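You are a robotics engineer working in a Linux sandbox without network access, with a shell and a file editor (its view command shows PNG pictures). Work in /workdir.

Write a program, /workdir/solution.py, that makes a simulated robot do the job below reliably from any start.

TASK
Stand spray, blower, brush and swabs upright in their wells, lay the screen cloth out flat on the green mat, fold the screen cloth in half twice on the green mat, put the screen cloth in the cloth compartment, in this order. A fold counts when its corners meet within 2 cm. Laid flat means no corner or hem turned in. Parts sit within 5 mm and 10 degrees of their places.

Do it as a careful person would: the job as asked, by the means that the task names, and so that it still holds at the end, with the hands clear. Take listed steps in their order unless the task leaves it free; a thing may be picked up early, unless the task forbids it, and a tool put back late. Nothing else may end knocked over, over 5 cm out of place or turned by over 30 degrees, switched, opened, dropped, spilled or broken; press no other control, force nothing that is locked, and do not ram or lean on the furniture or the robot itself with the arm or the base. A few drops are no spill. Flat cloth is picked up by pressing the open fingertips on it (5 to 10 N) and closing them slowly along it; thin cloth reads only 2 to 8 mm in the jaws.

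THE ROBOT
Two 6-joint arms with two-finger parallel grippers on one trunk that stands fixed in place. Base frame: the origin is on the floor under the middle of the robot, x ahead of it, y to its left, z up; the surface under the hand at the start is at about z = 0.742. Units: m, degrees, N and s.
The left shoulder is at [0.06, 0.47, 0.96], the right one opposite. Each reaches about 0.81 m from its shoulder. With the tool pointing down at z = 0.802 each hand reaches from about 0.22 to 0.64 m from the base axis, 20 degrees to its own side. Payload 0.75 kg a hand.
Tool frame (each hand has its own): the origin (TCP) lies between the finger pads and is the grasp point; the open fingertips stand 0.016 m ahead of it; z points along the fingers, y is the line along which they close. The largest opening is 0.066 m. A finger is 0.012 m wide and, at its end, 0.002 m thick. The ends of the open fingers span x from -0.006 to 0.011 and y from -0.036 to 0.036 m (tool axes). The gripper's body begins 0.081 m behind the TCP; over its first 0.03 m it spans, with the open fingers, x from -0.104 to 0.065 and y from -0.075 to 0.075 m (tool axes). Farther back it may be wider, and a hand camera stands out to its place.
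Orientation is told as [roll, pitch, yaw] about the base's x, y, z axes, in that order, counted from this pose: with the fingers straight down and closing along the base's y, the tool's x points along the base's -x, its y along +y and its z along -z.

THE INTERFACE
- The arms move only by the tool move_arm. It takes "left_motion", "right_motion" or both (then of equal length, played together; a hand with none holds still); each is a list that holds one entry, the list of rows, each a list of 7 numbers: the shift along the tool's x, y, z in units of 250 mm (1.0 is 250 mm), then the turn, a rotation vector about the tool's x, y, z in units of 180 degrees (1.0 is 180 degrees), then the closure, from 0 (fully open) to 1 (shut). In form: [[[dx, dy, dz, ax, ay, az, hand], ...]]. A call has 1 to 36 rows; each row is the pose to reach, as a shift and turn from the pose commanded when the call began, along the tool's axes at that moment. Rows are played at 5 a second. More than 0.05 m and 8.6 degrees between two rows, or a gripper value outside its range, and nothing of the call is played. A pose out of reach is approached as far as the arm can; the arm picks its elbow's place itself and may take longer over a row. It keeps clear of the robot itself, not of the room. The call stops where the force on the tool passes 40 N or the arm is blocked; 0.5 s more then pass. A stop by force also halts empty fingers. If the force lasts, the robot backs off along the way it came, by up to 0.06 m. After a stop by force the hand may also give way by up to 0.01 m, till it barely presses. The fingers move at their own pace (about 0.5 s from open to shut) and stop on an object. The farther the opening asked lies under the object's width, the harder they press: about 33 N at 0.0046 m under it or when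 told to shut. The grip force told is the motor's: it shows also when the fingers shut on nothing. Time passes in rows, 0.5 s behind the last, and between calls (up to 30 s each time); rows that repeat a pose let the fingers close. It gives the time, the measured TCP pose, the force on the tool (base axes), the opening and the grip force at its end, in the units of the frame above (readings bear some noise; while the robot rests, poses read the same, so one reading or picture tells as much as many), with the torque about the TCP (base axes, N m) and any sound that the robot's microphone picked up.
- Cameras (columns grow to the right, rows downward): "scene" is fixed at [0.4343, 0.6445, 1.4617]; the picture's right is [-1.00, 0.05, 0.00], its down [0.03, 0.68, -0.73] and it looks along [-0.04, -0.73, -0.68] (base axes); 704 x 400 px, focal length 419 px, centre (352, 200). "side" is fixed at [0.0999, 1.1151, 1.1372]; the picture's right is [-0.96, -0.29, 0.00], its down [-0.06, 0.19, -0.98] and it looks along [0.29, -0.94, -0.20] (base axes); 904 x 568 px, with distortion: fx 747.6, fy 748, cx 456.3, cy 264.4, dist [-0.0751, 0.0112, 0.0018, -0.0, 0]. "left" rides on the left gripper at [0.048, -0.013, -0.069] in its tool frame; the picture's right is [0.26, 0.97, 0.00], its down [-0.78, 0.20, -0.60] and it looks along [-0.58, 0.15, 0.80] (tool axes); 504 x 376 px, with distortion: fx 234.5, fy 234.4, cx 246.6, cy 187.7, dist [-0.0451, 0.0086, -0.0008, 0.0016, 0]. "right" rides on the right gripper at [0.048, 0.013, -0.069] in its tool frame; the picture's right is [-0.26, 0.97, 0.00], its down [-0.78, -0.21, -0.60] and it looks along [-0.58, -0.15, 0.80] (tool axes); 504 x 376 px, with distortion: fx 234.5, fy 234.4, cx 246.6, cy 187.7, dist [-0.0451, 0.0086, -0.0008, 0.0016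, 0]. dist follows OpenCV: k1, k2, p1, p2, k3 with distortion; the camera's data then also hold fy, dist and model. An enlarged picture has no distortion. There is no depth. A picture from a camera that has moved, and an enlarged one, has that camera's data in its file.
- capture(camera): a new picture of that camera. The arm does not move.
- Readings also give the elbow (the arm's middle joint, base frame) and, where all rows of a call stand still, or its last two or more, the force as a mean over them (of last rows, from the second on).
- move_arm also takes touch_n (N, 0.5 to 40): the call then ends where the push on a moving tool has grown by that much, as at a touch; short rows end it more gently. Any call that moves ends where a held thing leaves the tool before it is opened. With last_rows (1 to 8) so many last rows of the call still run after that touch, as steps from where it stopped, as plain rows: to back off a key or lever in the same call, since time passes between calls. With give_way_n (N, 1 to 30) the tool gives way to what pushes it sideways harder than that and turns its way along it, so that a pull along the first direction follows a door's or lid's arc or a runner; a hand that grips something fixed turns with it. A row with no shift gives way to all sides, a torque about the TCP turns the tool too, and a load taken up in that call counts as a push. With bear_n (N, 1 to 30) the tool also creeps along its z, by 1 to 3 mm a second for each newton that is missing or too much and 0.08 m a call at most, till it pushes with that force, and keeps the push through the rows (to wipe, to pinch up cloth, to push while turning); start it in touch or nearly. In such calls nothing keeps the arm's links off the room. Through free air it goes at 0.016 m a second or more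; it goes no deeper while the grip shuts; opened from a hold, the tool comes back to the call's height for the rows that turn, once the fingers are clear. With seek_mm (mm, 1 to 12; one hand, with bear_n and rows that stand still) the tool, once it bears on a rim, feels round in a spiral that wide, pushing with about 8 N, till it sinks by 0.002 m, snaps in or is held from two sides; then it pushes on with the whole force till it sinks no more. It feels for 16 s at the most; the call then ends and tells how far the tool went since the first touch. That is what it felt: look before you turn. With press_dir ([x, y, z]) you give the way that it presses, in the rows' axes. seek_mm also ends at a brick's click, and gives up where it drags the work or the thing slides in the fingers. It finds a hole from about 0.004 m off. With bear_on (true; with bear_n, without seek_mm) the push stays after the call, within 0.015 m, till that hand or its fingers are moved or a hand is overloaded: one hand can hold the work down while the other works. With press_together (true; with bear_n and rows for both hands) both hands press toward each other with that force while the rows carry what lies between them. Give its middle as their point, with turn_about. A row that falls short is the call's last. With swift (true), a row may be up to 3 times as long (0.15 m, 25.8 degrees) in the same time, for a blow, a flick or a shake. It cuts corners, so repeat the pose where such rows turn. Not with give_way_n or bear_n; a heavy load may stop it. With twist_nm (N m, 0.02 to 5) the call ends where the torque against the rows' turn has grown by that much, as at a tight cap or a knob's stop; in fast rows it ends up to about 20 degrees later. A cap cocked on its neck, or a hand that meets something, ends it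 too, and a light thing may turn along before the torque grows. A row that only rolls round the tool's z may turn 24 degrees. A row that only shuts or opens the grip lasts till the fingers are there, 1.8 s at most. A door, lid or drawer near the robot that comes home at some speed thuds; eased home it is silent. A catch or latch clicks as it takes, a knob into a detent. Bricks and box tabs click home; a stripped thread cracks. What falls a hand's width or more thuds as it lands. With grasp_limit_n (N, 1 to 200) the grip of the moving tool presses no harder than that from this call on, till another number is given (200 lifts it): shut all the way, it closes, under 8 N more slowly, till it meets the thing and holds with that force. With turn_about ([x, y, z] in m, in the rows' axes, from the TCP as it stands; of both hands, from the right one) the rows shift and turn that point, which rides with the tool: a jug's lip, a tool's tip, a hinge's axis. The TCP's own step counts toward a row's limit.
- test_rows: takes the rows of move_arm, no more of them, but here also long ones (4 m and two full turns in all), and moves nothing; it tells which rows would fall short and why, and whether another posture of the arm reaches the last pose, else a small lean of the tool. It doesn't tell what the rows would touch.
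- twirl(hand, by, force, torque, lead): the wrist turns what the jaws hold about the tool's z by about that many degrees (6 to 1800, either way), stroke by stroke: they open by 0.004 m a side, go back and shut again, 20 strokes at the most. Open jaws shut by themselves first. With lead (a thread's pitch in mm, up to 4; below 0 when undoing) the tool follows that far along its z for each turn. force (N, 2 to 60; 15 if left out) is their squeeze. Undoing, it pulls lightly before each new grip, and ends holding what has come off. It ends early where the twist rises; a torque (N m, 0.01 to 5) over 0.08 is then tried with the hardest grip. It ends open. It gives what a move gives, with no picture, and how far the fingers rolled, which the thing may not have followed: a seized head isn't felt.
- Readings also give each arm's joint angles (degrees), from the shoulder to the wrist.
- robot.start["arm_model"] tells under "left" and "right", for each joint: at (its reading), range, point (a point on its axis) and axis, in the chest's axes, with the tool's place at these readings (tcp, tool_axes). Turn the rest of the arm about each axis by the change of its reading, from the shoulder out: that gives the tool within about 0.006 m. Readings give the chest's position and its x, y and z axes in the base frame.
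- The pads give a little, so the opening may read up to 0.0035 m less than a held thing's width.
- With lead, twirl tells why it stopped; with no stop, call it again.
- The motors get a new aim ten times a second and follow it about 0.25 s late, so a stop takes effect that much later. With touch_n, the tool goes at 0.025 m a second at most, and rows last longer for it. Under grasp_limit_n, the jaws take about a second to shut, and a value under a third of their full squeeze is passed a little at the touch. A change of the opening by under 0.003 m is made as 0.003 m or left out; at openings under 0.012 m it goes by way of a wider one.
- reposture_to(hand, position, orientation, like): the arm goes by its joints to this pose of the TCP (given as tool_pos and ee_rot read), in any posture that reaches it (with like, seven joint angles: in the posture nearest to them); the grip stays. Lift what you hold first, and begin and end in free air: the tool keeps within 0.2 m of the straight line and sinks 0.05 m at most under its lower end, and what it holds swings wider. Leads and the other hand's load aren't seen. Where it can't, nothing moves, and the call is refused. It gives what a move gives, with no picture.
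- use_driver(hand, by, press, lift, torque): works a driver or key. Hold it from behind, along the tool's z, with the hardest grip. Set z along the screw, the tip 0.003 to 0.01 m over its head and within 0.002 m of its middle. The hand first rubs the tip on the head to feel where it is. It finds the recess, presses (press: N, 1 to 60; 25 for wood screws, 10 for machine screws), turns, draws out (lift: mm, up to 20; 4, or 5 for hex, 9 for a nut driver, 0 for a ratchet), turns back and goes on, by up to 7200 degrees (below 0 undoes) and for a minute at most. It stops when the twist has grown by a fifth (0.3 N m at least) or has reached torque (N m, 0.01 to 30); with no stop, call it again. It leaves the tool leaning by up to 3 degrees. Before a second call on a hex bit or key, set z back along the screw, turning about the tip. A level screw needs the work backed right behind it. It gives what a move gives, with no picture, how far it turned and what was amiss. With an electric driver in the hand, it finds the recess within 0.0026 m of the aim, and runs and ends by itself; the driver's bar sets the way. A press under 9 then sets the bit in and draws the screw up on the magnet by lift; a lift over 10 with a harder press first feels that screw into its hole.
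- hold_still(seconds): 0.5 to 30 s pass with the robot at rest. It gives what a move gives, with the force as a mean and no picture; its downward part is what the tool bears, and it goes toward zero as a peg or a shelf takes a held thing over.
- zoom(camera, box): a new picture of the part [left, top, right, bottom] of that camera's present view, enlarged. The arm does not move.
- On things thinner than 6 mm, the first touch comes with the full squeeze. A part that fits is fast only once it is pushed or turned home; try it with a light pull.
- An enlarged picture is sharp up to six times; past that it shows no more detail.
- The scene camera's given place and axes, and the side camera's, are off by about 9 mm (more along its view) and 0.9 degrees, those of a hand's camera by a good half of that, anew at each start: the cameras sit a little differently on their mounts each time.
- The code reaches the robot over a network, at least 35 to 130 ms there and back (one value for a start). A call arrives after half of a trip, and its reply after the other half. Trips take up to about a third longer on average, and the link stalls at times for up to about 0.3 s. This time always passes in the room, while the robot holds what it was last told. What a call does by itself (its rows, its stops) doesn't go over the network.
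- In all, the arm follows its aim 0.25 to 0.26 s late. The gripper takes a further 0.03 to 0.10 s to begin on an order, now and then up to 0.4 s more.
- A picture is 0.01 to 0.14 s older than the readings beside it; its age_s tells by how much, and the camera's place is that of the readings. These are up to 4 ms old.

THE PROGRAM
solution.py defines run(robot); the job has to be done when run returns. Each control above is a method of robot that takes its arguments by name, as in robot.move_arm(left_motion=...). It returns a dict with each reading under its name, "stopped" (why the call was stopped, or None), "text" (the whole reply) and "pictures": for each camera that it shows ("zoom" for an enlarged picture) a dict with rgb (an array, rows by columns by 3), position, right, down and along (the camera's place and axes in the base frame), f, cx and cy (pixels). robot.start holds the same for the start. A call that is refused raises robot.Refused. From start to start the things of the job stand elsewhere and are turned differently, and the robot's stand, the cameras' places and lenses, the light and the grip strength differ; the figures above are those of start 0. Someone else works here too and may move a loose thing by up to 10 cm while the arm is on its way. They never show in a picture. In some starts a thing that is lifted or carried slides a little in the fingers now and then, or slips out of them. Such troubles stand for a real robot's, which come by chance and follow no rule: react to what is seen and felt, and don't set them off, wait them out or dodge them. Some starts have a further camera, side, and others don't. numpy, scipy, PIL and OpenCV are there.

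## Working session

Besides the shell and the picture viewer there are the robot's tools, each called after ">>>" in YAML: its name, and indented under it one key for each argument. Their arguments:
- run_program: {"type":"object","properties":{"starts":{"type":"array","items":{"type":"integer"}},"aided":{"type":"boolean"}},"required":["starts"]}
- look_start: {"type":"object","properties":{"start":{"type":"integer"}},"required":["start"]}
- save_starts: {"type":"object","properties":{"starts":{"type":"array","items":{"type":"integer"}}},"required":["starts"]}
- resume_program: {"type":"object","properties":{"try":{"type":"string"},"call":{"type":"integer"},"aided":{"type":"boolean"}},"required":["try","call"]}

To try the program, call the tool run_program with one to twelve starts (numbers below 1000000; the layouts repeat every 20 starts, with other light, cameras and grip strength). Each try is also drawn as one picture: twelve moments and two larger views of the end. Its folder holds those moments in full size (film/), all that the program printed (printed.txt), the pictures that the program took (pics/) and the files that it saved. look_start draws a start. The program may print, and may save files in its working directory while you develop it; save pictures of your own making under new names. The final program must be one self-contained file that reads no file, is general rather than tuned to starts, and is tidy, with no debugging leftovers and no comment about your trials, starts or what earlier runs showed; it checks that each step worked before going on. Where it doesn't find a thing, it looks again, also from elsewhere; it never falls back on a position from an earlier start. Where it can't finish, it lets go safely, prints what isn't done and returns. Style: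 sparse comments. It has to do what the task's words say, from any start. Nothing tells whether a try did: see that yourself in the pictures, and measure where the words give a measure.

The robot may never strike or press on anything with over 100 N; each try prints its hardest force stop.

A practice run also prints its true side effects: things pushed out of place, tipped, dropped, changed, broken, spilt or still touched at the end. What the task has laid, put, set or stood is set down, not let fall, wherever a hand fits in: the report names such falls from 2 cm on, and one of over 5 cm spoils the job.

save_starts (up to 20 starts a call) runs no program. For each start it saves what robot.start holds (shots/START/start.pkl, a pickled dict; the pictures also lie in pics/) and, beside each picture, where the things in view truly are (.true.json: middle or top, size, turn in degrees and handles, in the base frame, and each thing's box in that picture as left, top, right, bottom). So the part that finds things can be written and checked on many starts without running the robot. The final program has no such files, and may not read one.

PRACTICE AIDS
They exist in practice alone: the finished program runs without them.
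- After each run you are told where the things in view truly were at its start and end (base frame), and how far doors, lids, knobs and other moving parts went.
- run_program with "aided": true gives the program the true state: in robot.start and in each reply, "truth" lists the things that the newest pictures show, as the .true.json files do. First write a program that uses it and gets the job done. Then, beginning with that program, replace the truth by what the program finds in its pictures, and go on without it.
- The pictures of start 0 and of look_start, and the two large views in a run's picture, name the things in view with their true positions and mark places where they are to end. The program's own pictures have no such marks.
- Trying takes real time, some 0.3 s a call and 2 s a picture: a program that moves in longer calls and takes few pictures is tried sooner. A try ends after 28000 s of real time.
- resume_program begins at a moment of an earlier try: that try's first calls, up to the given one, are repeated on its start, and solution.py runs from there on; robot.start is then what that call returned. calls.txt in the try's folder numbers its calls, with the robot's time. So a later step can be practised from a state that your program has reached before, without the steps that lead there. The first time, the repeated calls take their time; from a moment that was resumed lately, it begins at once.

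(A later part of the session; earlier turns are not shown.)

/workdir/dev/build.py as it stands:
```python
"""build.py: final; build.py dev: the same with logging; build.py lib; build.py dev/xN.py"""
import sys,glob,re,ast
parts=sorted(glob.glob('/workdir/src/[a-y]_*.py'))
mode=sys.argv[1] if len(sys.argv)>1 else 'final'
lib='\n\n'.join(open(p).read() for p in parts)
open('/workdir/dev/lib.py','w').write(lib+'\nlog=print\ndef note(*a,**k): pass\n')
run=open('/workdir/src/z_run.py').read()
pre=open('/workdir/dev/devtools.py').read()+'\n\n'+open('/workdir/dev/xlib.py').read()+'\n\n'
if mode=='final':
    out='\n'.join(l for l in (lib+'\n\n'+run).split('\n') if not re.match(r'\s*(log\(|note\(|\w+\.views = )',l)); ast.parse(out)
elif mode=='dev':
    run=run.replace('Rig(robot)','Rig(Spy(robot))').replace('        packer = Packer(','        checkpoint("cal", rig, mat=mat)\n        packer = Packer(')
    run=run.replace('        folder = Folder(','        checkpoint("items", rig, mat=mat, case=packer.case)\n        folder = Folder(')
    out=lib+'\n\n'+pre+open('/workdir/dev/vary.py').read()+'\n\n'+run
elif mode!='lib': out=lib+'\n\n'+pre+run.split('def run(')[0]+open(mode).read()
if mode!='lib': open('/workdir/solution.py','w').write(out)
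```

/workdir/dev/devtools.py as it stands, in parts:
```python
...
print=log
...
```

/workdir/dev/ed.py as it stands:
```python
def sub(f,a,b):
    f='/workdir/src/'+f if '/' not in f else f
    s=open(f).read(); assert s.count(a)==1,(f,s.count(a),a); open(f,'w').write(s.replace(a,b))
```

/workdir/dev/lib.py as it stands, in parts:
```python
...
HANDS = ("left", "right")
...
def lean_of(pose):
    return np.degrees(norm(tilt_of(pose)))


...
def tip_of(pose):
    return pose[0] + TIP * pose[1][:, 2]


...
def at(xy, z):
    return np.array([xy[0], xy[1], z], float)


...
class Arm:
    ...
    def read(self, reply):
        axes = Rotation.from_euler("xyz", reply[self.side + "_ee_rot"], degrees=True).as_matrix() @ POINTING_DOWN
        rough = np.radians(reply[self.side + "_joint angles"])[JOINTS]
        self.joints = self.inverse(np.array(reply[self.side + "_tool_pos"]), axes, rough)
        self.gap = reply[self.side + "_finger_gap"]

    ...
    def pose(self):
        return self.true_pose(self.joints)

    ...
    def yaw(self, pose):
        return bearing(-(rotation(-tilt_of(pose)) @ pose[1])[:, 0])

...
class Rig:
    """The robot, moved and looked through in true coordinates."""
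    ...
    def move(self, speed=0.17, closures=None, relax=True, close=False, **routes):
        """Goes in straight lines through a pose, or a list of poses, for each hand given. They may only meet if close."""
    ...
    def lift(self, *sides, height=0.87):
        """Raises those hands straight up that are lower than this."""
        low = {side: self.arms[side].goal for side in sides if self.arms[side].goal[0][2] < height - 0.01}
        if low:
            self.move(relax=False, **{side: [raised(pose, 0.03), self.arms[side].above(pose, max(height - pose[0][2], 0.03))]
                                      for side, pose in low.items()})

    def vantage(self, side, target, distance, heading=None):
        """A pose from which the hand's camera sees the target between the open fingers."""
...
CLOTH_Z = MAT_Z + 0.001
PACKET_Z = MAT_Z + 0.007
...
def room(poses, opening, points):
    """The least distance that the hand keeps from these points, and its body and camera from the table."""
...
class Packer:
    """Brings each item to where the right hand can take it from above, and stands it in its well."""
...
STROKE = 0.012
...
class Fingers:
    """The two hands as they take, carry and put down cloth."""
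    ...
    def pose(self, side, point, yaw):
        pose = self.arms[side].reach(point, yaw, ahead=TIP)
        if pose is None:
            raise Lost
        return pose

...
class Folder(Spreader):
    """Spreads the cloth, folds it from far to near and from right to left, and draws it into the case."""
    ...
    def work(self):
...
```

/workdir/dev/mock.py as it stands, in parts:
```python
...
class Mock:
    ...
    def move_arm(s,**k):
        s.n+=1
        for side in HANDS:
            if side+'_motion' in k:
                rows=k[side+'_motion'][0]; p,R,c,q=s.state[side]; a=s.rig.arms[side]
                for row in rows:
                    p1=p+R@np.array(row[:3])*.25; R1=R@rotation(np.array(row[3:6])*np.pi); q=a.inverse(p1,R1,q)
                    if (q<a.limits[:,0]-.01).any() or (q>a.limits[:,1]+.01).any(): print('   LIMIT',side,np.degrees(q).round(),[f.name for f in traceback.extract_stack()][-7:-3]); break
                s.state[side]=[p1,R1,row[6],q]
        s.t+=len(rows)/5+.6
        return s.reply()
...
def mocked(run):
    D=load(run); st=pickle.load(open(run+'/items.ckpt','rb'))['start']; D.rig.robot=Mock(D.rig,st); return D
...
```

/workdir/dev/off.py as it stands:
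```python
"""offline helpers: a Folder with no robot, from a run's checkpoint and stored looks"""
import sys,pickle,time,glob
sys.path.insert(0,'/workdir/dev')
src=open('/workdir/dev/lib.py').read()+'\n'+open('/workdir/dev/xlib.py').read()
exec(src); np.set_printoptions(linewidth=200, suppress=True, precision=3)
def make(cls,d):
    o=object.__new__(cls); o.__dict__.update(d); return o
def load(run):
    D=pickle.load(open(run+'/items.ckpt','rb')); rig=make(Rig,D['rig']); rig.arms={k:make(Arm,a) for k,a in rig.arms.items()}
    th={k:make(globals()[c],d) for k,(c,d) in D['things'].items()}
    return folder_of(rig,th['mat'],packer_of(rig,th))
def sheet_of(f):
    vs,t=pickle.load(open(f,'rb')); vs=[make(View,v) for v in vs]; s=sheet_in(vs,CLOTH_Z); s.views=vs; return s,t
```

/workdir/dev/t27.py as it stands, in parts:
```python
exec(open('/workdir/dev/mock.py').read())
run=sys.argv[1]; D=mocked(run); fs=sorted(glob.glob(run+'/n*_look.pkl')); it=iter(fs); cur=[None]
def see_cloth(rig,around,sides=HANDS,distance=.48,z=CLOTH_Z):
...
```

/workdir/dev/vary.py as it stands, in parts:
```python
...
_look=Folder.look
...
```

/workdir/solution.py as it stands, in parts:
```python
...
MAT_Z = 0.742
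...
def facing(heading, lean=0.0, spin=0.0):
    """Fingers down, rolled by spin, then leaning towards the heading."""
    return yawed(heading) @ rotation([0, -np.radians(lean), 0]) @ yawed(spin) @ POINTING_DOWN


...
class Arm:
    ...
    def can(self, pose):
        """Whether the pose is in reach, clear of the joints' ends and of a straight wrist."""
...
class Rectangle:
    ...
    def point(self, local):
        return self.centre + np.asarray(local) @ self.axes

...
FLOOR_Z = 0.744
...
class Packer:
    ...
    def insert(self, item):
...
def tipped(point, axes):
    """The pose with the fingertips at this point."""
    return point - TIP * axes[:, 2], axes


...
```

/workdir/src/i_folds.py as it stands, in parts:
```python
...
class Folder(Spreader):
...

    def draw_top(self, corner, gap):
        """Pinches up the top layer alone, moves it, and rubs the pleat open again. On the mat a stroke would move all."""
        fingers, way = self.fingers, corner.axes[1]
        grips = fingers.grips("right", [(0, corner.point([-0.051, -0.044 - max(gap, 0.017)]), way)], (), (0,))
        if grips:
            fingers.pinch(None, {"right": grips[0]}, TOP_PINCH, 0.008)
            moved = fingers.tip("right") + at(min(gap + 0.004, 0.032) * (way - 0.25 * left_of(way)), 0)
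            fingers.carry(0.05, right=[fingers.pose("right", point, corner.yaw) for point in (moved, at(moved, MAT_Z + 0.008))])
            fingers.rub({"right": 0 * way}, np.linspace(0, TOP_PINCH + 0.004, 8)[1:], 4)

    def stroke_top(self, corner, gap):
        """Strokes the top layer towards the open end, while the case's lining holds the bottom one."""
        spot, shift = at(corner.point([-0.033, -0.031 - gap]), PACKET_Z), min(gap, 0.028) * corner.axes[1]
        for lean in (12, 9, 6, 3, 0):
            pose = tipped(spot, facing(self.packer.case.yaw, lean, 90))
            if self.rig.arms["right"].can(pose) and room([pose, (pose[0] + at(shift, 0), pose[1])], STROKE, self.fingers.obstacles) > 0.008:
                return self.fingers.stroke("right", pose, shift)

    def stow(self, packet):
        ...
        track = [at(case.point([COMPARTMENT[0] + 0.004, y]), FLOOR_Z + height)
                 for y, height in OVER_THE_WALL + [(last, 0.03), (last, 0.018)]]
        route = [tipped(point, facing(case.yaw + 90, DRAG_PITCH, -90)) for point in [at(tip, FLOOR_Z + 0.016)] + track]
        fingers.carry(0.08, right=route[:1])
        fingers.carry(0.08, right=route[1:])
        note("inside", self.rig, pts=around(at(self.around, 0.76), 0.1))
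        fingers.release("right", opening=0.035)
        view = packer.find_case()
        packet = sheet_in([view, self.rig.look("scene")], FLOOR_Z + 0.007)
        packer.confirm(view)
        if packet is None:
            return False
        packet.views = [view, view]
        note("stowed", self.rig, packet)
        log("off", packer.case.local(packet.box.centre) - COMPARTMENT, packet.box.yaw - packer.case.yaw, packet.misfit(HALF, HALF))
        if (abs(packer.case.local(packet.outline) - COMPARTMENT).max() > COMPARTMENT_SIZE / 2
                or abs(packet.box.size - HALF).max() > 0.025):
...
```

```bash
cd /workdir && cat > /tmp/m4.py <<'E'
exec(open('/workdir/dev/mock.py').read().replace("(q<a.limits[:,0]-.01).any() or (q>a.limits[:,1]+.01).any()","False"))
import os
for run,names in (('runs/130_start151',None),('runs/130_start153',None),('runs/130_start144',None),('runs/130_start155',None)):
    D=mocked(run); rig=D.rig
    looks=sorted(glob.glob(run+'/n*_look.pkl')); st=glob.glob(run+'/n*_stowed.pkl')[0]
    seq=iter(looks[-3:-1]); gaps=iter([.03,.02,.005,.03,.018,.004])
    def look(self):
        n=next(seq)
        s,t=sheet_of(n); rig.lift(*HANDS,height=.9); Rig.look=lambda r,c,box=None:s.views[-1]
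        Packer.find_case=lambda p:s.views[0]
        rig.move(speed=.22,closures=dict.fromkeys(HANDS,0.0),**{side:rig.vantage(side,at(s.centre,CLOTH_Z),.48) for side in HANDS}); print(n,rig.robot.t,self.done); return s
    Folder.look=look; Packer.confirm=lambda s,v:None
    def top_gap(view,corner):
        a=rig.arms['right']; print('   vantage',a.pose[0].round(3),'lean',round(lean_of(a.pose)),'yaw',round(a.yaw(a.pose)),'joints',np.degrees(a.joints).round(),'t',round(rig.robot.t)); return corner,next(gaps)
    _si=sheet_in; S=sheet_of(st)[0]
    def sheet_in(v,z): return S if len(v)==2 else _si(v,z)
    _st=Fingers.stroke
    def stroke(s,side,pose,shift): print('   stroke',tip_of(pose).round(3),round(lean_of(pose)),shift.round(3),room([pose],.012,s.obstacles)); _st(s,side,pose,shift)
    Fingers.stroke=stroke
    D.done=2; D.smoothed=True
    try: D.work(); print('DONE',D.done,rig.robot.t)
    except StopIteration: print('end',D.done)
    sheet_in=_si; Fingers.stroke=_st
E
python3 /tmp/m4.py 2>&1 | grep -v "settled\|stroked\|^shift" | cut -c1-200; for s in 145 146 148 150; do echo == $s; grep -E "^n[0-9]+_|^misfit" runs/130_start$s/log.txt | cut -c1-60 | tail -22; done
```

```text
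runs/130_start151/n13_look.pkl 3.6 2
misfit 0.147 0.294 [0.007 0.008] -0.5
scooped 0.003 0.027118779462189834
   vantage [0.365 0.011 0.922] lean 6 yaw 0 joints [59. 46. 44. -3. 87. 61.] t 29
gap [0.468 0.051] 0.03
pinched [('right', 0.003)]
   vantage [0.365 0.011 0.922] lean 6 yaw 0 joints [59. 46. 44. -3. 87. 61.] t 49
gap [0.468 0.051] 0.02
pinched [('right', 0.003)]
   vantage [0.365 0.011 0.922] lean 6 yaw 0 joints [59. 46. 44. -3. 87. 61.] t 70
gap [0.468 0.051] 0.005
runs/130_start151/n16_look.pkl 73.00000000000001 3
misfit 0.147 0.147 [0.009 0.009] 0.0
scooped 0.003 0.026648267121397583
off [ 0.    -0.002] 2.134548238780593 (np.float64(0.008166989025769317), np.float64(0.006055416159847805))
   vantage [ 0.377 -0.418  0.929] lean 0 yaw 2 joints [  9.  -1. 117.   2.  64.   8.] t 99
gap [ 0.46  -0.375] 0.03
   stroke [ 0.429 -0.437  0.749] 9 [-0.001  0.028] 0.0199673087521004
   vantage [ 0.377 -0.418  0.929] lean 0 yaw 2 joints [  9.  -1. 117.   2.  64.   8.] t 119
gap [ 0.46  -0.375] 0.018
   stroke [ 0.429 -0.425  0.749] 12 [-0.001  0.018] 0.024589408591625214
   vantage [ 0.377 -0.418  0.929] lean 0 yaw 2 joints [  9.  -1. 117.   2.  64.   8.] t 137
gap [ 0.46  -0.375] 0.004
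DONE 4 137.4
runs/130_start153/n11_look.pkl 3.6 2
misfit 0.147 0.294 [0.005 0.004] 0.0
scooped 0.003 0.027319216421718306
   vantage [0.368 0.012 0.923] lean 6 yaw 0 joints [59. 48. 42. -5. 89. 59.] t 29
gap [0.473 0.053] 0.03
pinched [('right', 0.003)]
   vantage [0.368 0.012 0.923] lean 6 yaw 0 joints [59. 48. 42. -5. 89. 59.] t 50
gap [0.473 0.053] 0.02
pinched [('right', 0.003)]
   vantage [0.368 0.012 0.923] lean 6 yaw 0 joints [59. 48. 42. -5. 89. 59.] t 70
gap [0.473 0.053] 0.005
runs/130_start153/n14_look.pkl 73.20000000000002 3
misfit 0.147 0.147 [0.006 0.005] 0.0
scooped 0.003 0.026847599184165277
off [-0.006 -0.006] 3.9844065152000137 (np.float64(0.00690565218896419), np.float64(0.007330139160455352))
   vantage [ 0.374 -0.424  0.93 ] lean 0 yaw 4 joints [  8.  -2. 119.   0.  65.   4.] t 99
gap [ 0.457 -0.378] 0.03
   stroke [ 0.428 -0.441  0.749] 9 [-0.002  0.028] 0.025381004657378803
   vantage [ 0.374 -0.424  0.93 ] lean 0 yaw 4 joints [  8.  -2. 119.   0.  65.   4.] t 119
gap [ 0.457 -0.378] 0.018
   stroke [ 0.427 -0.429  0.749] 9 [-0.001  0.018] 0.026204558670707007
   vantage [ 0.374 -0.424  0.93 ] lean 0 yaw 4 joints [  8.  -2. 119.   0.  65.   4.] t 137
gap [ 0.457 -0.378] 0.004
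DONE 4 137.4
runs/130_start144/n13_look.pkl 3.6 2
misfit 0.147 0.294 [0.005 0.005] 0.2
scooped 0.003 0.02721269026639486
   vantage [0.367 0.013 0.922] lean 6 yaw 0 joints [60. 48. 42. -7. 88. 60.] t 29
gap [0.469 0.054] 0.03
pinched [('right', 0.003)]
   vantage [0.367 0.013 0.922] lean 6 yaw 0 joints [60. 48. 42. -7. 88. 60.] t 50
gap [0.469 0.054] 0.02
pinched [('right', 0.003)]
   vantage [0.367 0.013 0.922] lean 6 yaw 0 joints [60. 48. 42. -7. 88. 60.] t 70
gap [0.469 0.054] 0.005
runs/130_start144/n16_look.pkl 73.20000000000002 3
misfit 0.147 0.147 [0.006 0.005] 3.5
scooped 0.003 0.026665038020975775
off [0.001 0.003] 4.695288983801477 (np.float64(0.0065494647201325695), np.float64(0.006420213933452715))
   vantage [ 0.379 -0.412  0.928] lean 0 yaw 5 joints [ 11.  -1. 117.  -1.  64.   6.] t 100
gap [ 0.46  -0.365] 0.03
   stroke [ 0.431 -0.429  0.749] 12 [-0.002  0.028] 0.02384942246307907
   vantage [ 0.379 -0.412  0.928] lean 0 yaw 5 joints [ 11.  -1. 117.  -1.  64.   6.] t 119
gap [ 0.46  -0.365] 0.018
   stroke [ 0.431 -0.417  0.749] 12 [-0.001  0.018] 0.024810236060862093
   vantage [ 0.379 -0.412  0.928] lean 0 yaw 5 joints [ 11.  -1. 117.  -1.  64.   6.] t 138
gap [ 0.46  -0.365] 0.004
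DONE 4 137.60000000000002
runs/130_start155/n14_look.pkl 3.6 2
misfit 0.147 0.294 [0.005 0.004] -0.5
scooped 0.003 0.027212721774994755
   vantage [0.373 0.009 0.926] lean 3 yaw -1 joints [59. 50. 36. -6. 90. 58.] t 29
gap [0.468 0.049] 0.03
pinched [('right', 0.003)]
   vantage [0.373 0.009 0.926] lean 3 yaw -1 joints [59. 50. 36. -6. 90. 58.] t 49
gap [0.468 0.049] 0.02
pinched [('right', 0.003)]
   vantage [0.373 0.009 0.926] lean 3 yaw -1 joints [59. 50. 36. -6. 90. 58.] t 70
gap [0.468 0.049] 0.005
runs/130_start155/n17_look.pkl 73.00000000000001 3
misfit 0.147 0.147 [0.007 0.005] 0.0
scooped 0.003 0.026716492033844796
off [ 0.001 -0.017] 7.060439366147053 (np.float64(0.003780931862947756), np.float64(0.005153660898895167))
   vantage [ 0.37  -0.44   0.929] lean 0 yaw 6 joints [  7.  -3. 120.  -3.  62.  -1.] t 99
gap [ 0.45 -0.39] 0.03
   stroke [ 0.424 -0.455  0.749] 9 [-0.003  0.028] 0.02130401512271167
   vantage [ 0.37  -0.44   0.929] lean 0 yaw 6 joints [  7.  -3. 120.  -3.  62.  -1.] t 118
gap [ 0.45 -0.39] 0.018
   stroke [ 0.423 -0.443  0.749] 9 [-0.002  0.018] 0.022760850824825443
   vantage [ 0.37  -0.44   0.929] lean 0 yaw 6 joints [  7.  -3. 120.  -3.  62.  -1.] t 137
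gap [ 0.45 -0.39] 0.004
DONE 4 136.60000000000002
== 145
n04_hung c 267 t 493.7 w 714 [[0.349, 0.158, 1.016], [0.336,
n05_look c 277 t 510.1 w 760 [[0.551, 0.165, 0.743], [0.476,
n06_look c 281 t 512.7 w 765 [[0.551, 0.165, 0.743], [0.476,
misfit 0.294 0.294 [0.167 0.072] -7.3
misfit 0.294 0.294 [0.167 0.072] -7.3
n07_look c 303 t 565.3 w 896 [[0.337, -0.009, 0.743], [0.485
misfit 0.294 0.294 [0.152 0.029] -38.6
misfit 0.294 0.294 [0.152 0.029] -38.6
n08_look c 323 t 609.0 w 1016 [[0.317, 0.305, 0.741], [0.434
n09_hung c 334 t 630.5 w 1080 [[0.345, 0.161, 1.017], [0.368
n10_look c 344 t 646.4 w 1120 [[0.559, 0.152, 0.745], [0.523
n11_hung c 359 t 685.6 w 1210 [[0.37, 0.159, 0.812], [0.349,
n12_look c 370 t 703.6 w 1252 [[0.368, 0.18, 0.748], [0.313,
misfit 0.294 0.294 [0.017 0.04 ] -15.6
misfit 0.294 0.294 [0.017 0.04 ] -15.6
n13_hung c 386 t 742.7 w 1333 [[0.337, 0.115, 1.025], [0.376
n14_look c 397 t 761.2 w 1375 [[0.552, 0.114, 0.75], [0.591,
misfit 0.294 0.294 [0.059 0.007] -5.7
misfit 0.294 0.294 [0.059 0.007] -5.7
n15_hung c 415 t 795.5 w 1456 [[0.542, 0.049, 0.791], [0.517
n16_look c 431 t 819.1 w 1529 [[0.578, 0.058, 0.743], [0.583
misfit 0.294 0.294 [0.007 0.015] 1.6
== 146
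n03_look c 246 t 457.3 w 613 [[0.314, 0.171, 0.741], [0.471,
misfit 0.294 0.294 [0.115 0.019] 3.0
misfit 0.294 0.294 [0.115 0.019] 3.0
n04_look c 272 t 497.1 w 681 [[0.314, 0.171, 0.741], [0.433,
misfit 0.294 0.294 [0.132 0.018] 2.9
misfit 0.294 0.294 [0.132 0.018] 2.9
n05_look c 291 t 539.2 w 791 [[0.405, 0.122, 0.741], [0.348,
n06_hung c 304 t 567.8 w 898 [[0.358, -0.01, 0.839], [0.37, 
n07_look c 314 t 598.8 w 996 [[0.383, -0.016, 0.747], [0.55,
n08_look c 318 t 605.5 w 1007 [[0.383, -0.016, 0.747], [0.55
misfit 0.294 0.294 [0.188 0.026] 43.9
misfit 0.294 0.294 [0.188 0.026] 43.9
n09_look c 340 t 658.2 w 1116 [[0.341, -0.316, 0.743], [0.34
misfit 0.294 0.294 [inf inf] -24.2
misfit 0.294 0.294 [inf inf] -24.2
n10_look c 359 t 701.2 w 1223 [[0.431, -0.026, 0.743], [0.31
n11_hung c 370 t 729.0 w 1302 [[0.392, -0.196, 0.973], [0.32
n12_look c 380 t 759.4 w 1381 [[0.519, -0.205, 0.743], [0.46
n13_hung c 395 t 795.9 w 1479 [[0.518, -0.254, 1.027], [0.52
n14_look c 411 t 819.8 w 1551 [[0.288, -0.245, 0.746], [0.56
misfit 0.294 0.294 [0.047 0.011] 8.0
misfit 0.294 0.294 [0.047 0.011] 8.0
== 148
misfit 0.294 0.294 [0.198 0.051] -5.6
n06_look c 337 t 621.4 w 980 [[0.306, 0.301, 0.741], [0.404,
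misfit 0.294 0.294 [0.139 0.048] 28.3
misfit 0.294 0.294 [0.139 0.048] 28.3
n07_look c 359 t 664.2 w 1077 [[0.423, 0.052, 0.747], [0.416
n08_hung c 374 t 692.9 w 1161 [[0.335, 0.189, 1.04], [0.371,
n09_look c 385 t 708.5 w 1202 [[0.54, 0.21, 0.741], [0.445, 
n10_hung c 401 t 742.8 w 1281 [[0.507, 0.035, 1.0], [0.529, 
n11_look c 417 t 767.4 w 1347 [[0.281, 0.055, 0.748], [0.563
misfit 0.294 0.294 [0.045 0.019] -3.3
misfit 0.294 0.294 [0.045 0.019] -3.3
n12_look c 429 t 785.4 w 1369 [[0.281, 0.055, 0.748], [0.564
misfit 0.294 0.294 [0.043 0.013] -9.4
misfit 0.294 0.294 [0.043 0.013] -9.4
n13_hung c 444 t 817.6 w 1443 [[0.514, 0.037, 0.993], [0.53,
n14_look c 460 t 842.0 w 1511 [[0.28, 0.052, 0.745], [0.566,
misfit 0.294 0.294 [0.051 0.013] -5.2
misfit 0.294 0.294 [0.051 0.013] -5.2
n15_look c 478 t 869.1 w 1553 [[0.295, 0.044, 0.745], [0.586
misfit 0.294 0.294 [0.012 0.014] 0.0
misfit 0.294 0.294 [0.012 0.014] 0.0
n16_hung c 495 t 903.4 w 1631 [[0.514, 0.037, 0.998], [0.539
== 150
n06_hung c 311 t 558.4 w 924 [[0.309, 0.134, 0.809], [0.343,
n07_look c 322 t 576.7 w 974 [[0.369, 0.192, 0.748], [0.3, -
misfit 0.294 0.294 [0.057 0.017] -14.7
misfit 0.294 0.294 [0.057 0.017] -14.7
n08_hung c 337 t 614.7 w 1082 [[0.533, 0.039, 0.997], [0.529
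n09_look c 353 t 637.8 w 1142 [[0.277, 0.051, 0.743], [0.285
misfit 0.294 0.294 [0.049 0.012] 8.7
misfit 0.294 0.294 [0.049 0.012] 8.7
n10_look c 371 t 663.2 w 1179 [[0.294, 0.057, 0.749], [0.291
misfit 0.294 0.294 [0.013 0.006] -0.7
misfit 0.294 0.294 [0.013 0.006] -0.7
n11_hung c 390 t 708.2 w 1279 [[0.525, 0.039, 1.011], [0.533
n12_look c 407 t 732.1 w 1345 [[0.277, 0.05, 0.743], [0.282,
misfit 0.294 0.294 [0.056 0.009] 7.3
misfit 0.294 0.294 [0.056 0.009] 7.3
n13_look c 423 t 753.5 w 1379 [[0.297, 0.059, 0.749], [0.292
misfit 0.294 0.294 [0.015 0.006] -1.1
misfit 0.294 0.294 [0.015 0.006] -1.1
n14_hung c 439 t 790.0 w 1469 [[0.533, 0.034, 0.986], [0.531
n15_look c 455 t 813.7 w 1544 [[0.278, 0.05, 0.743], [0.283,
misfit 0.294 0.294 [0.048 0.012] 7.6
misfit 0.294 0.294 [0.048 0.012] 7.6
```

```bash
cd /workdir && python3 - <<'E'
import sys; sys.path.insert(0,'dev')
from ed import sub
f='src/i_folds.py'
sub(f,'''        spot, shift = at(corner.point([-0.033, -0.031 - gap]), PACKET_Z), min(gap, 0.028) * corner.axes[1]
        for lean in (12, 9, 6, 3, 0):
            pose = tipped(spot, facing(self.packer.case.yaw, lean, 90))
            if self.rig.arms["right"].can(pose) and room([pose, (pose[0] + at(shift, 0), pose[1])], STROKE, self.fingers.obstacles) > 0.008:
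                return self.fingers.stroke("right", pose, shift)
''','''        spot, shift = at(frame.point([-0.033, -0.031 - gap]), PACKET_Z), min(gap, 0.028) * frame.axes[1]
        for lean in (9, 6, 12, 3, 0):
            poses = [tipped(point, facing(self.packer.case.yaw, lean, 90)) for point in (spot, spot + at(shift, 0))]
            if self.rig.arms["right"].can(poses[0]) and room(poses, STROKE, self.fingers.obstacles) > 0.008:
                return self.fingers.stroke("right", poses[0], shift)
''')
sub(f,'def stroke_top(self, corner, gap)','def stroke_top(self, frame, gap)')
sub(f,'def draw_top(self, corner, gap)','def draw_top(self, frame, gap)')
sub(f,'self.fingers, corner.axes[1]','self.fingers, frame.axes[1]')
sub(f,'corner.point([-0.051','frame.point([-0.051')
sub(f,'point, corner.yaw)','point, frame.yaw)')
sub(f,'sheet_in([view, self.rig.look("scene")], FLOOR_Z + 0.007)','sheet_in([view, self.rig.look("scene")], PACKET_Z + FLOOR_Z - MAT_Z)')
E
python3 dev/build.py && python3 dev/lint.py; python3 /tmp/m4.py 2>&1 | grep -E "DONE|stroke |Error|OUT|NEAR|end" | cut -c1-120; sed -n '/^class Folder/,$p' solution.py
```

```text
unused top ['run']
unused methods []
unused attrs set()
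unused local spots {'toward'}
dups []
long [1035] 2315
['        print("The kit is packed.")', '        print(f"Stopped: {str(trouble) or type(trouble).__name__}. Not done: {\', \'.join(undone)}.")']
   stroke [ 0.429 -0.437  0.749] 9 [-0.001  0.028] 0.0199673087521004
   stroke [ 0.429 -0.425  0.749] 9 [-0.001  0.018] 0.020408761321025315
DONE 4 137.4
   stroke [ 0.428 -0.441  0.749] 9 [-0.002  0.028] 0.025381004657378803
   stroke [ 0.427 -0.429  0.749] 9 [-0.001  0.018] 0.026204558670707007
DONE 4 137.4
   stroke [ 0.431 -0.429  0.749] 9 [-0.002  0.028] 0.01967997312870877
   stroke [ 0.431 -0.417  0.749] 9 [-0.001  0.018] 0.02065015839247024
DONE 4 137.60000000000002
   stroke [ 0.424 -0.455  0.749] 9 [-0.003  0.028] 0.02130401512271167
   stroke [ 0.423 -0.443  0.749] 9 [-0.002  0.018] 0.022760850824825443
DONE 4 136.60000000000002
class Folder(Spreader):
    """Spreads the cloth, folds it from far to near and from right to left, and draws it into the case."""

    def __init__(self, fingers, mat, packer):
        super().__init__(fingers, mat)
        self.packer, self.done, self.tolerance, self.fold = packer, 0, np.array(FLAT), Lay(mat, FOLD)

    def lies_as(self, sheet, depth, width, within):
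        """Whether the cloth lies on the mat, about square to it, as a rectangle of this size."""
        return ((np.array(sheet.misfit(depth, width)) < within).all() and abs(sheet.box.yaw) < 15
                and (abs(self.mat.local(sheet.outline)) < self.mat.size / 2 + HALO).all())

    def fold_first(self, sheet):
        """Pinches the cloth up at the middles of its sides, so that it hangs doubled, and lays it down so."""
        options, turn = {}, self.fold.frame.yaw - sheet.box.yaw
        for side, (near, far) in zip(HANDS[::-1], sheet.corners().swapaxes(0, 1)):
            middle = (near + far) / 2 - SIGN[side] * 0.014 * sheet.box.axes[1]
            options[side] = self.fingers.grips(side, [(0, middle, unit(far - near))], (), (0,))
        grips = self.pair_up(options, turn, self.fold)
        if grips is None:
            return self.step(sheet)
        self.fingers.pinch(sheet, grips, 0.04, tries=1)
        self.done = 2
        self.hang_and_lay(turn, self.fold)

    def fold_second(self, strip):
        """Scoops up the right end and carries it over onto the left one, where it unrolls ahead of the fingers."""
        fingers, (start, end) = self.fingers, strip.corners().mean(0)
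        way = unit(end - start)
        self.rig.park("left")
        fingers.scoop(strip, start + HALO * way, way, 3)
        if self.rig.arms["right"].gap > ROLLED_UP:
            raise Lost
        self.done, self.around, self.trail = 3, end - HALF / 2 * way, unit([1, 1])
        tip, yaw, uneven = fingers.tip("right")[:2], bearing(way) - 90, self.rig.arms["right"].gap < TWO_PLEATS
        inset = (tip - start) @ way
        length = norm(end - start) - 2 * inset - OVERSHOOT[int(uneven)]
        arc = [at(tip + (way * length + 0.002 * left_of(way)) * (1 - np.cos(angle)) / 2, MAT_Z + 0.018 + 0.062 * np.sin(angle))
               for angle in np.radians([25, 50, 75, 100, 125, 150, 180])]
        fingers.carry(0.1, right=[fingers.pose("right", point, yaw) for point in arc])
        self.rig.jaws({"right": 0.022}, rows=3)
        self.rig.move(speed=0.08, right=[fingers.pose("right", arc[-1] + at(way * (inset + far), high), yaw)
                                         for far, high in ((0.004, 0.01), (0.034, 0.08))])
        if not self.even_out(strip.box, self.draw_top, (0.008 if uneven else 0.013, 0.016, 0.022)):
            self.done = 0

    def even_out(self, box, mend, limits):
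        """Looks closely at the open corner, and mends it while the top layer falls short by more than the next limit."""
        rig, corner = self.rig, box.point(box.size / 2)
        for limit in limits:
            patch = Rectangle(corner - 0.028 * box.axes.sum(0), box.yaw, (0.1, 0.1))
            rig.lift("right", height=0.89)
            rig.move(speed=0.22, closures={"right": 0.0}, right=rig.vantage("right", at(patch.centre, PACKET_Z), 0.27, box.yaw))
            with contextlib.suppress(Lost):
                corner, gap = top_gap(rig.look_at("right", patch.corners(PACKET_Z), 1.0), corner)
                if gap < limit:
                    return True
                if limit < limits[-1]:
                    mend(Rectangle(corner, box.yaw, box.size), gap)
            self.fingers.put_down()
        return False

    def draw_top(self, frame, gap):
        """Pinches up the top layer alone, moves it, and rubs the pleat open again. On the mat a stroke would move all."""
        fingers, way = self.fingers, frame.axes[1]
        grips = fingers.grips("right", [(0, frame.point([-0.051, -0.044 - max(gap, 0.017)]), way)], (), (0,))
        if grips:
            fingers.pinch(None, {"right": grips[0]}, TOP_PINCH, 0.008)
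            moved = fingers.tip("right") + at(min(gap + 0.004, 0.032) * (way - 0.25 * left_of(way)), 0)
            fingers.carry(0.05, right=[fingers.pose("right", point, frame.yaw) for point in (moved, at(moved, MAT_Z + 0.008))])
            fingers.rub({"right": 0 * way}, np.linspace(0, TOP_PINCH + 0.004, 8)[1:], 4)

    def stroke_top(self, frame, gap):
        """Strokes the top layer towards the open end, while the case's lining holds the bottom one."""
        spot, shift = at(frame.point([-0.033, -0.031 - gap]), PACKET_Z), min(gap, 0.028) * frame.axes[1]
        for lean in (9, 6, 12, 3, 0):
            poses = [tipped(point, facing(self.packer.case.yaw, lean, 90)) for point in (spot, spot + at(shift, 0))]
            if self.rig.arms["right"].can(poses[0]) and room(poses, STROKE, self.fingers.obstacles) > 0.008:
                return self.fingers.stroke("right", poses[0], shift)

    def stow(self, packet):
        """Scoops the packet up by its fold and draws it low over the case's wall. Gives whether it lies inside."""
        fingers, packer = self.fingers, self.packer
        packer.find_case()
        fingers.obstacles = packer.obstacles(None)
        case, (start, end) = packer.case, packet.corners().mean(0)
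        way = unit(end - start)
        fingers.scoop(packet, start + HALO * way, way, 9)
        tip = fingers.tip("right")
        last = HALF / 2 - 0.011 - (end - tip[:2]) @ way
        self.around, self.trail = case.point(COMPARTMENT), None
        track = [at(case.point([COMPARTMENT[0] + 0.004, y]), FLOOR_Z + height)
                 for y, height in OVER_THE_WALL + [(last, 0.03), (last, 0.018)]]
        route = [tipped(point, facing(case.yaw + 90, DRAG_PITCH, -90)) for point in [at(tip, FLOOR_Z + 0.016)] + track]
        fingers.carry(0.08, right=route[:1])
        fingers.carry(0.08, right=route[1:])
        fingers.release("right", opening=0.035)
        view = packer.find_case()
        packet = sheet_in([view, self.rig.look("scene")], PACKET_Z + FLOOR_Z - MAT_Z)
        packer.confirm(view)
        if packet is None:
            return False
        if (abs(packer.case.local(packet.outline) - COMPARTMENT).max() > COMPARTMENT_SIZE / 2
                or abs(packet.box.size - HALF).max() > 0.025):
            return False
        self.done = 4
        even = self.even_out(packet.box, self.stroke_top, (0.009, 0.015, 0.021))
        packer.confirm(packer.find_case())
        if not even:
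            raise GiveUp("the cloth's corners stayed apart")
        return True

    def work(self):
        for _ in range(ROUNDS):
            sheet = self.look()
            with contextlib.suppress(Lost):
                if self.done == 3 and self.lies_as(sheet, HALF, HALF, (0.028, self.tolerance[1] + 0.003)):
                    if self.stow(sheet):
                        return
                elif self.done == 2 and self.lies_as(sheet, HALF, CLOTH, self.tolerance + (0.002, 0.0005)):
                    self.fold_second(sheet)
                elif (not self.smoothed and self.lies_as(sheet, CLOTH, CLOTH, (self.tolerance[0], CREASED[1]))
                      and sheet.misfit(CLOTH, CLOTH)[1] > BLUNT):
                    self.smooth_corners(sheet)
                elif self.lies_as(sheet, CLOTH, CLOTH, self.tolerance):
                    self.done = 1
                    self.fold_first(sheet)
                else:
                    self.done = 0
                    if max(sheet.misfit(CLOTH, CLOTH)) < 0.03:
                        self.tolerance = np.minimum(self.tolerance + 0.0015, CREASED)
                    self.step(sheet)
            self.fingers.put_down()
        raise GiveUp("the cloth could not be folded")


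# ---------------------------------------------------------------- the job

def withdraw(rig):
    rig.lift(*HANDS, height=TRAVEL_Z)
    rig.park()


def run(robot):
    rig, items, packer, folder = Rig(robot), kit(), None, None
    try:
        mat = calibrate(rig)
        packer = Packer(rig, mat, items)
        packer.find_case()
        for item in items:
            packer.pack(item)
        packer.heap = packer.heap[:0]
        withdraw(rig)
        folder = Folder(Fingers(rig, packer.obstacles(None)), mat, packer)
        folder.work()
        print("The kit is packed.")
    except Exception as trouble:
        undone = [f"stand the {item.name} in its well" for item in items if not item.packed]
        undone += CLOTH_STEPS[folder.done if folder else 0:]
        print(f"Stopped: {str(trouble) or type(trouble).__name__}. Not done: {', '.join(undone)}.")
        if packer and packer.held:
            packer.set_down(packer.loose()[0])
        elif folder:
            folder.fingers.put_down()
    withdraw(rig)
```

```bash
cd /workdir && cp solution.py bak/final_0425.py && cp -r src bak/src_0425
```

```text
(no output)
```

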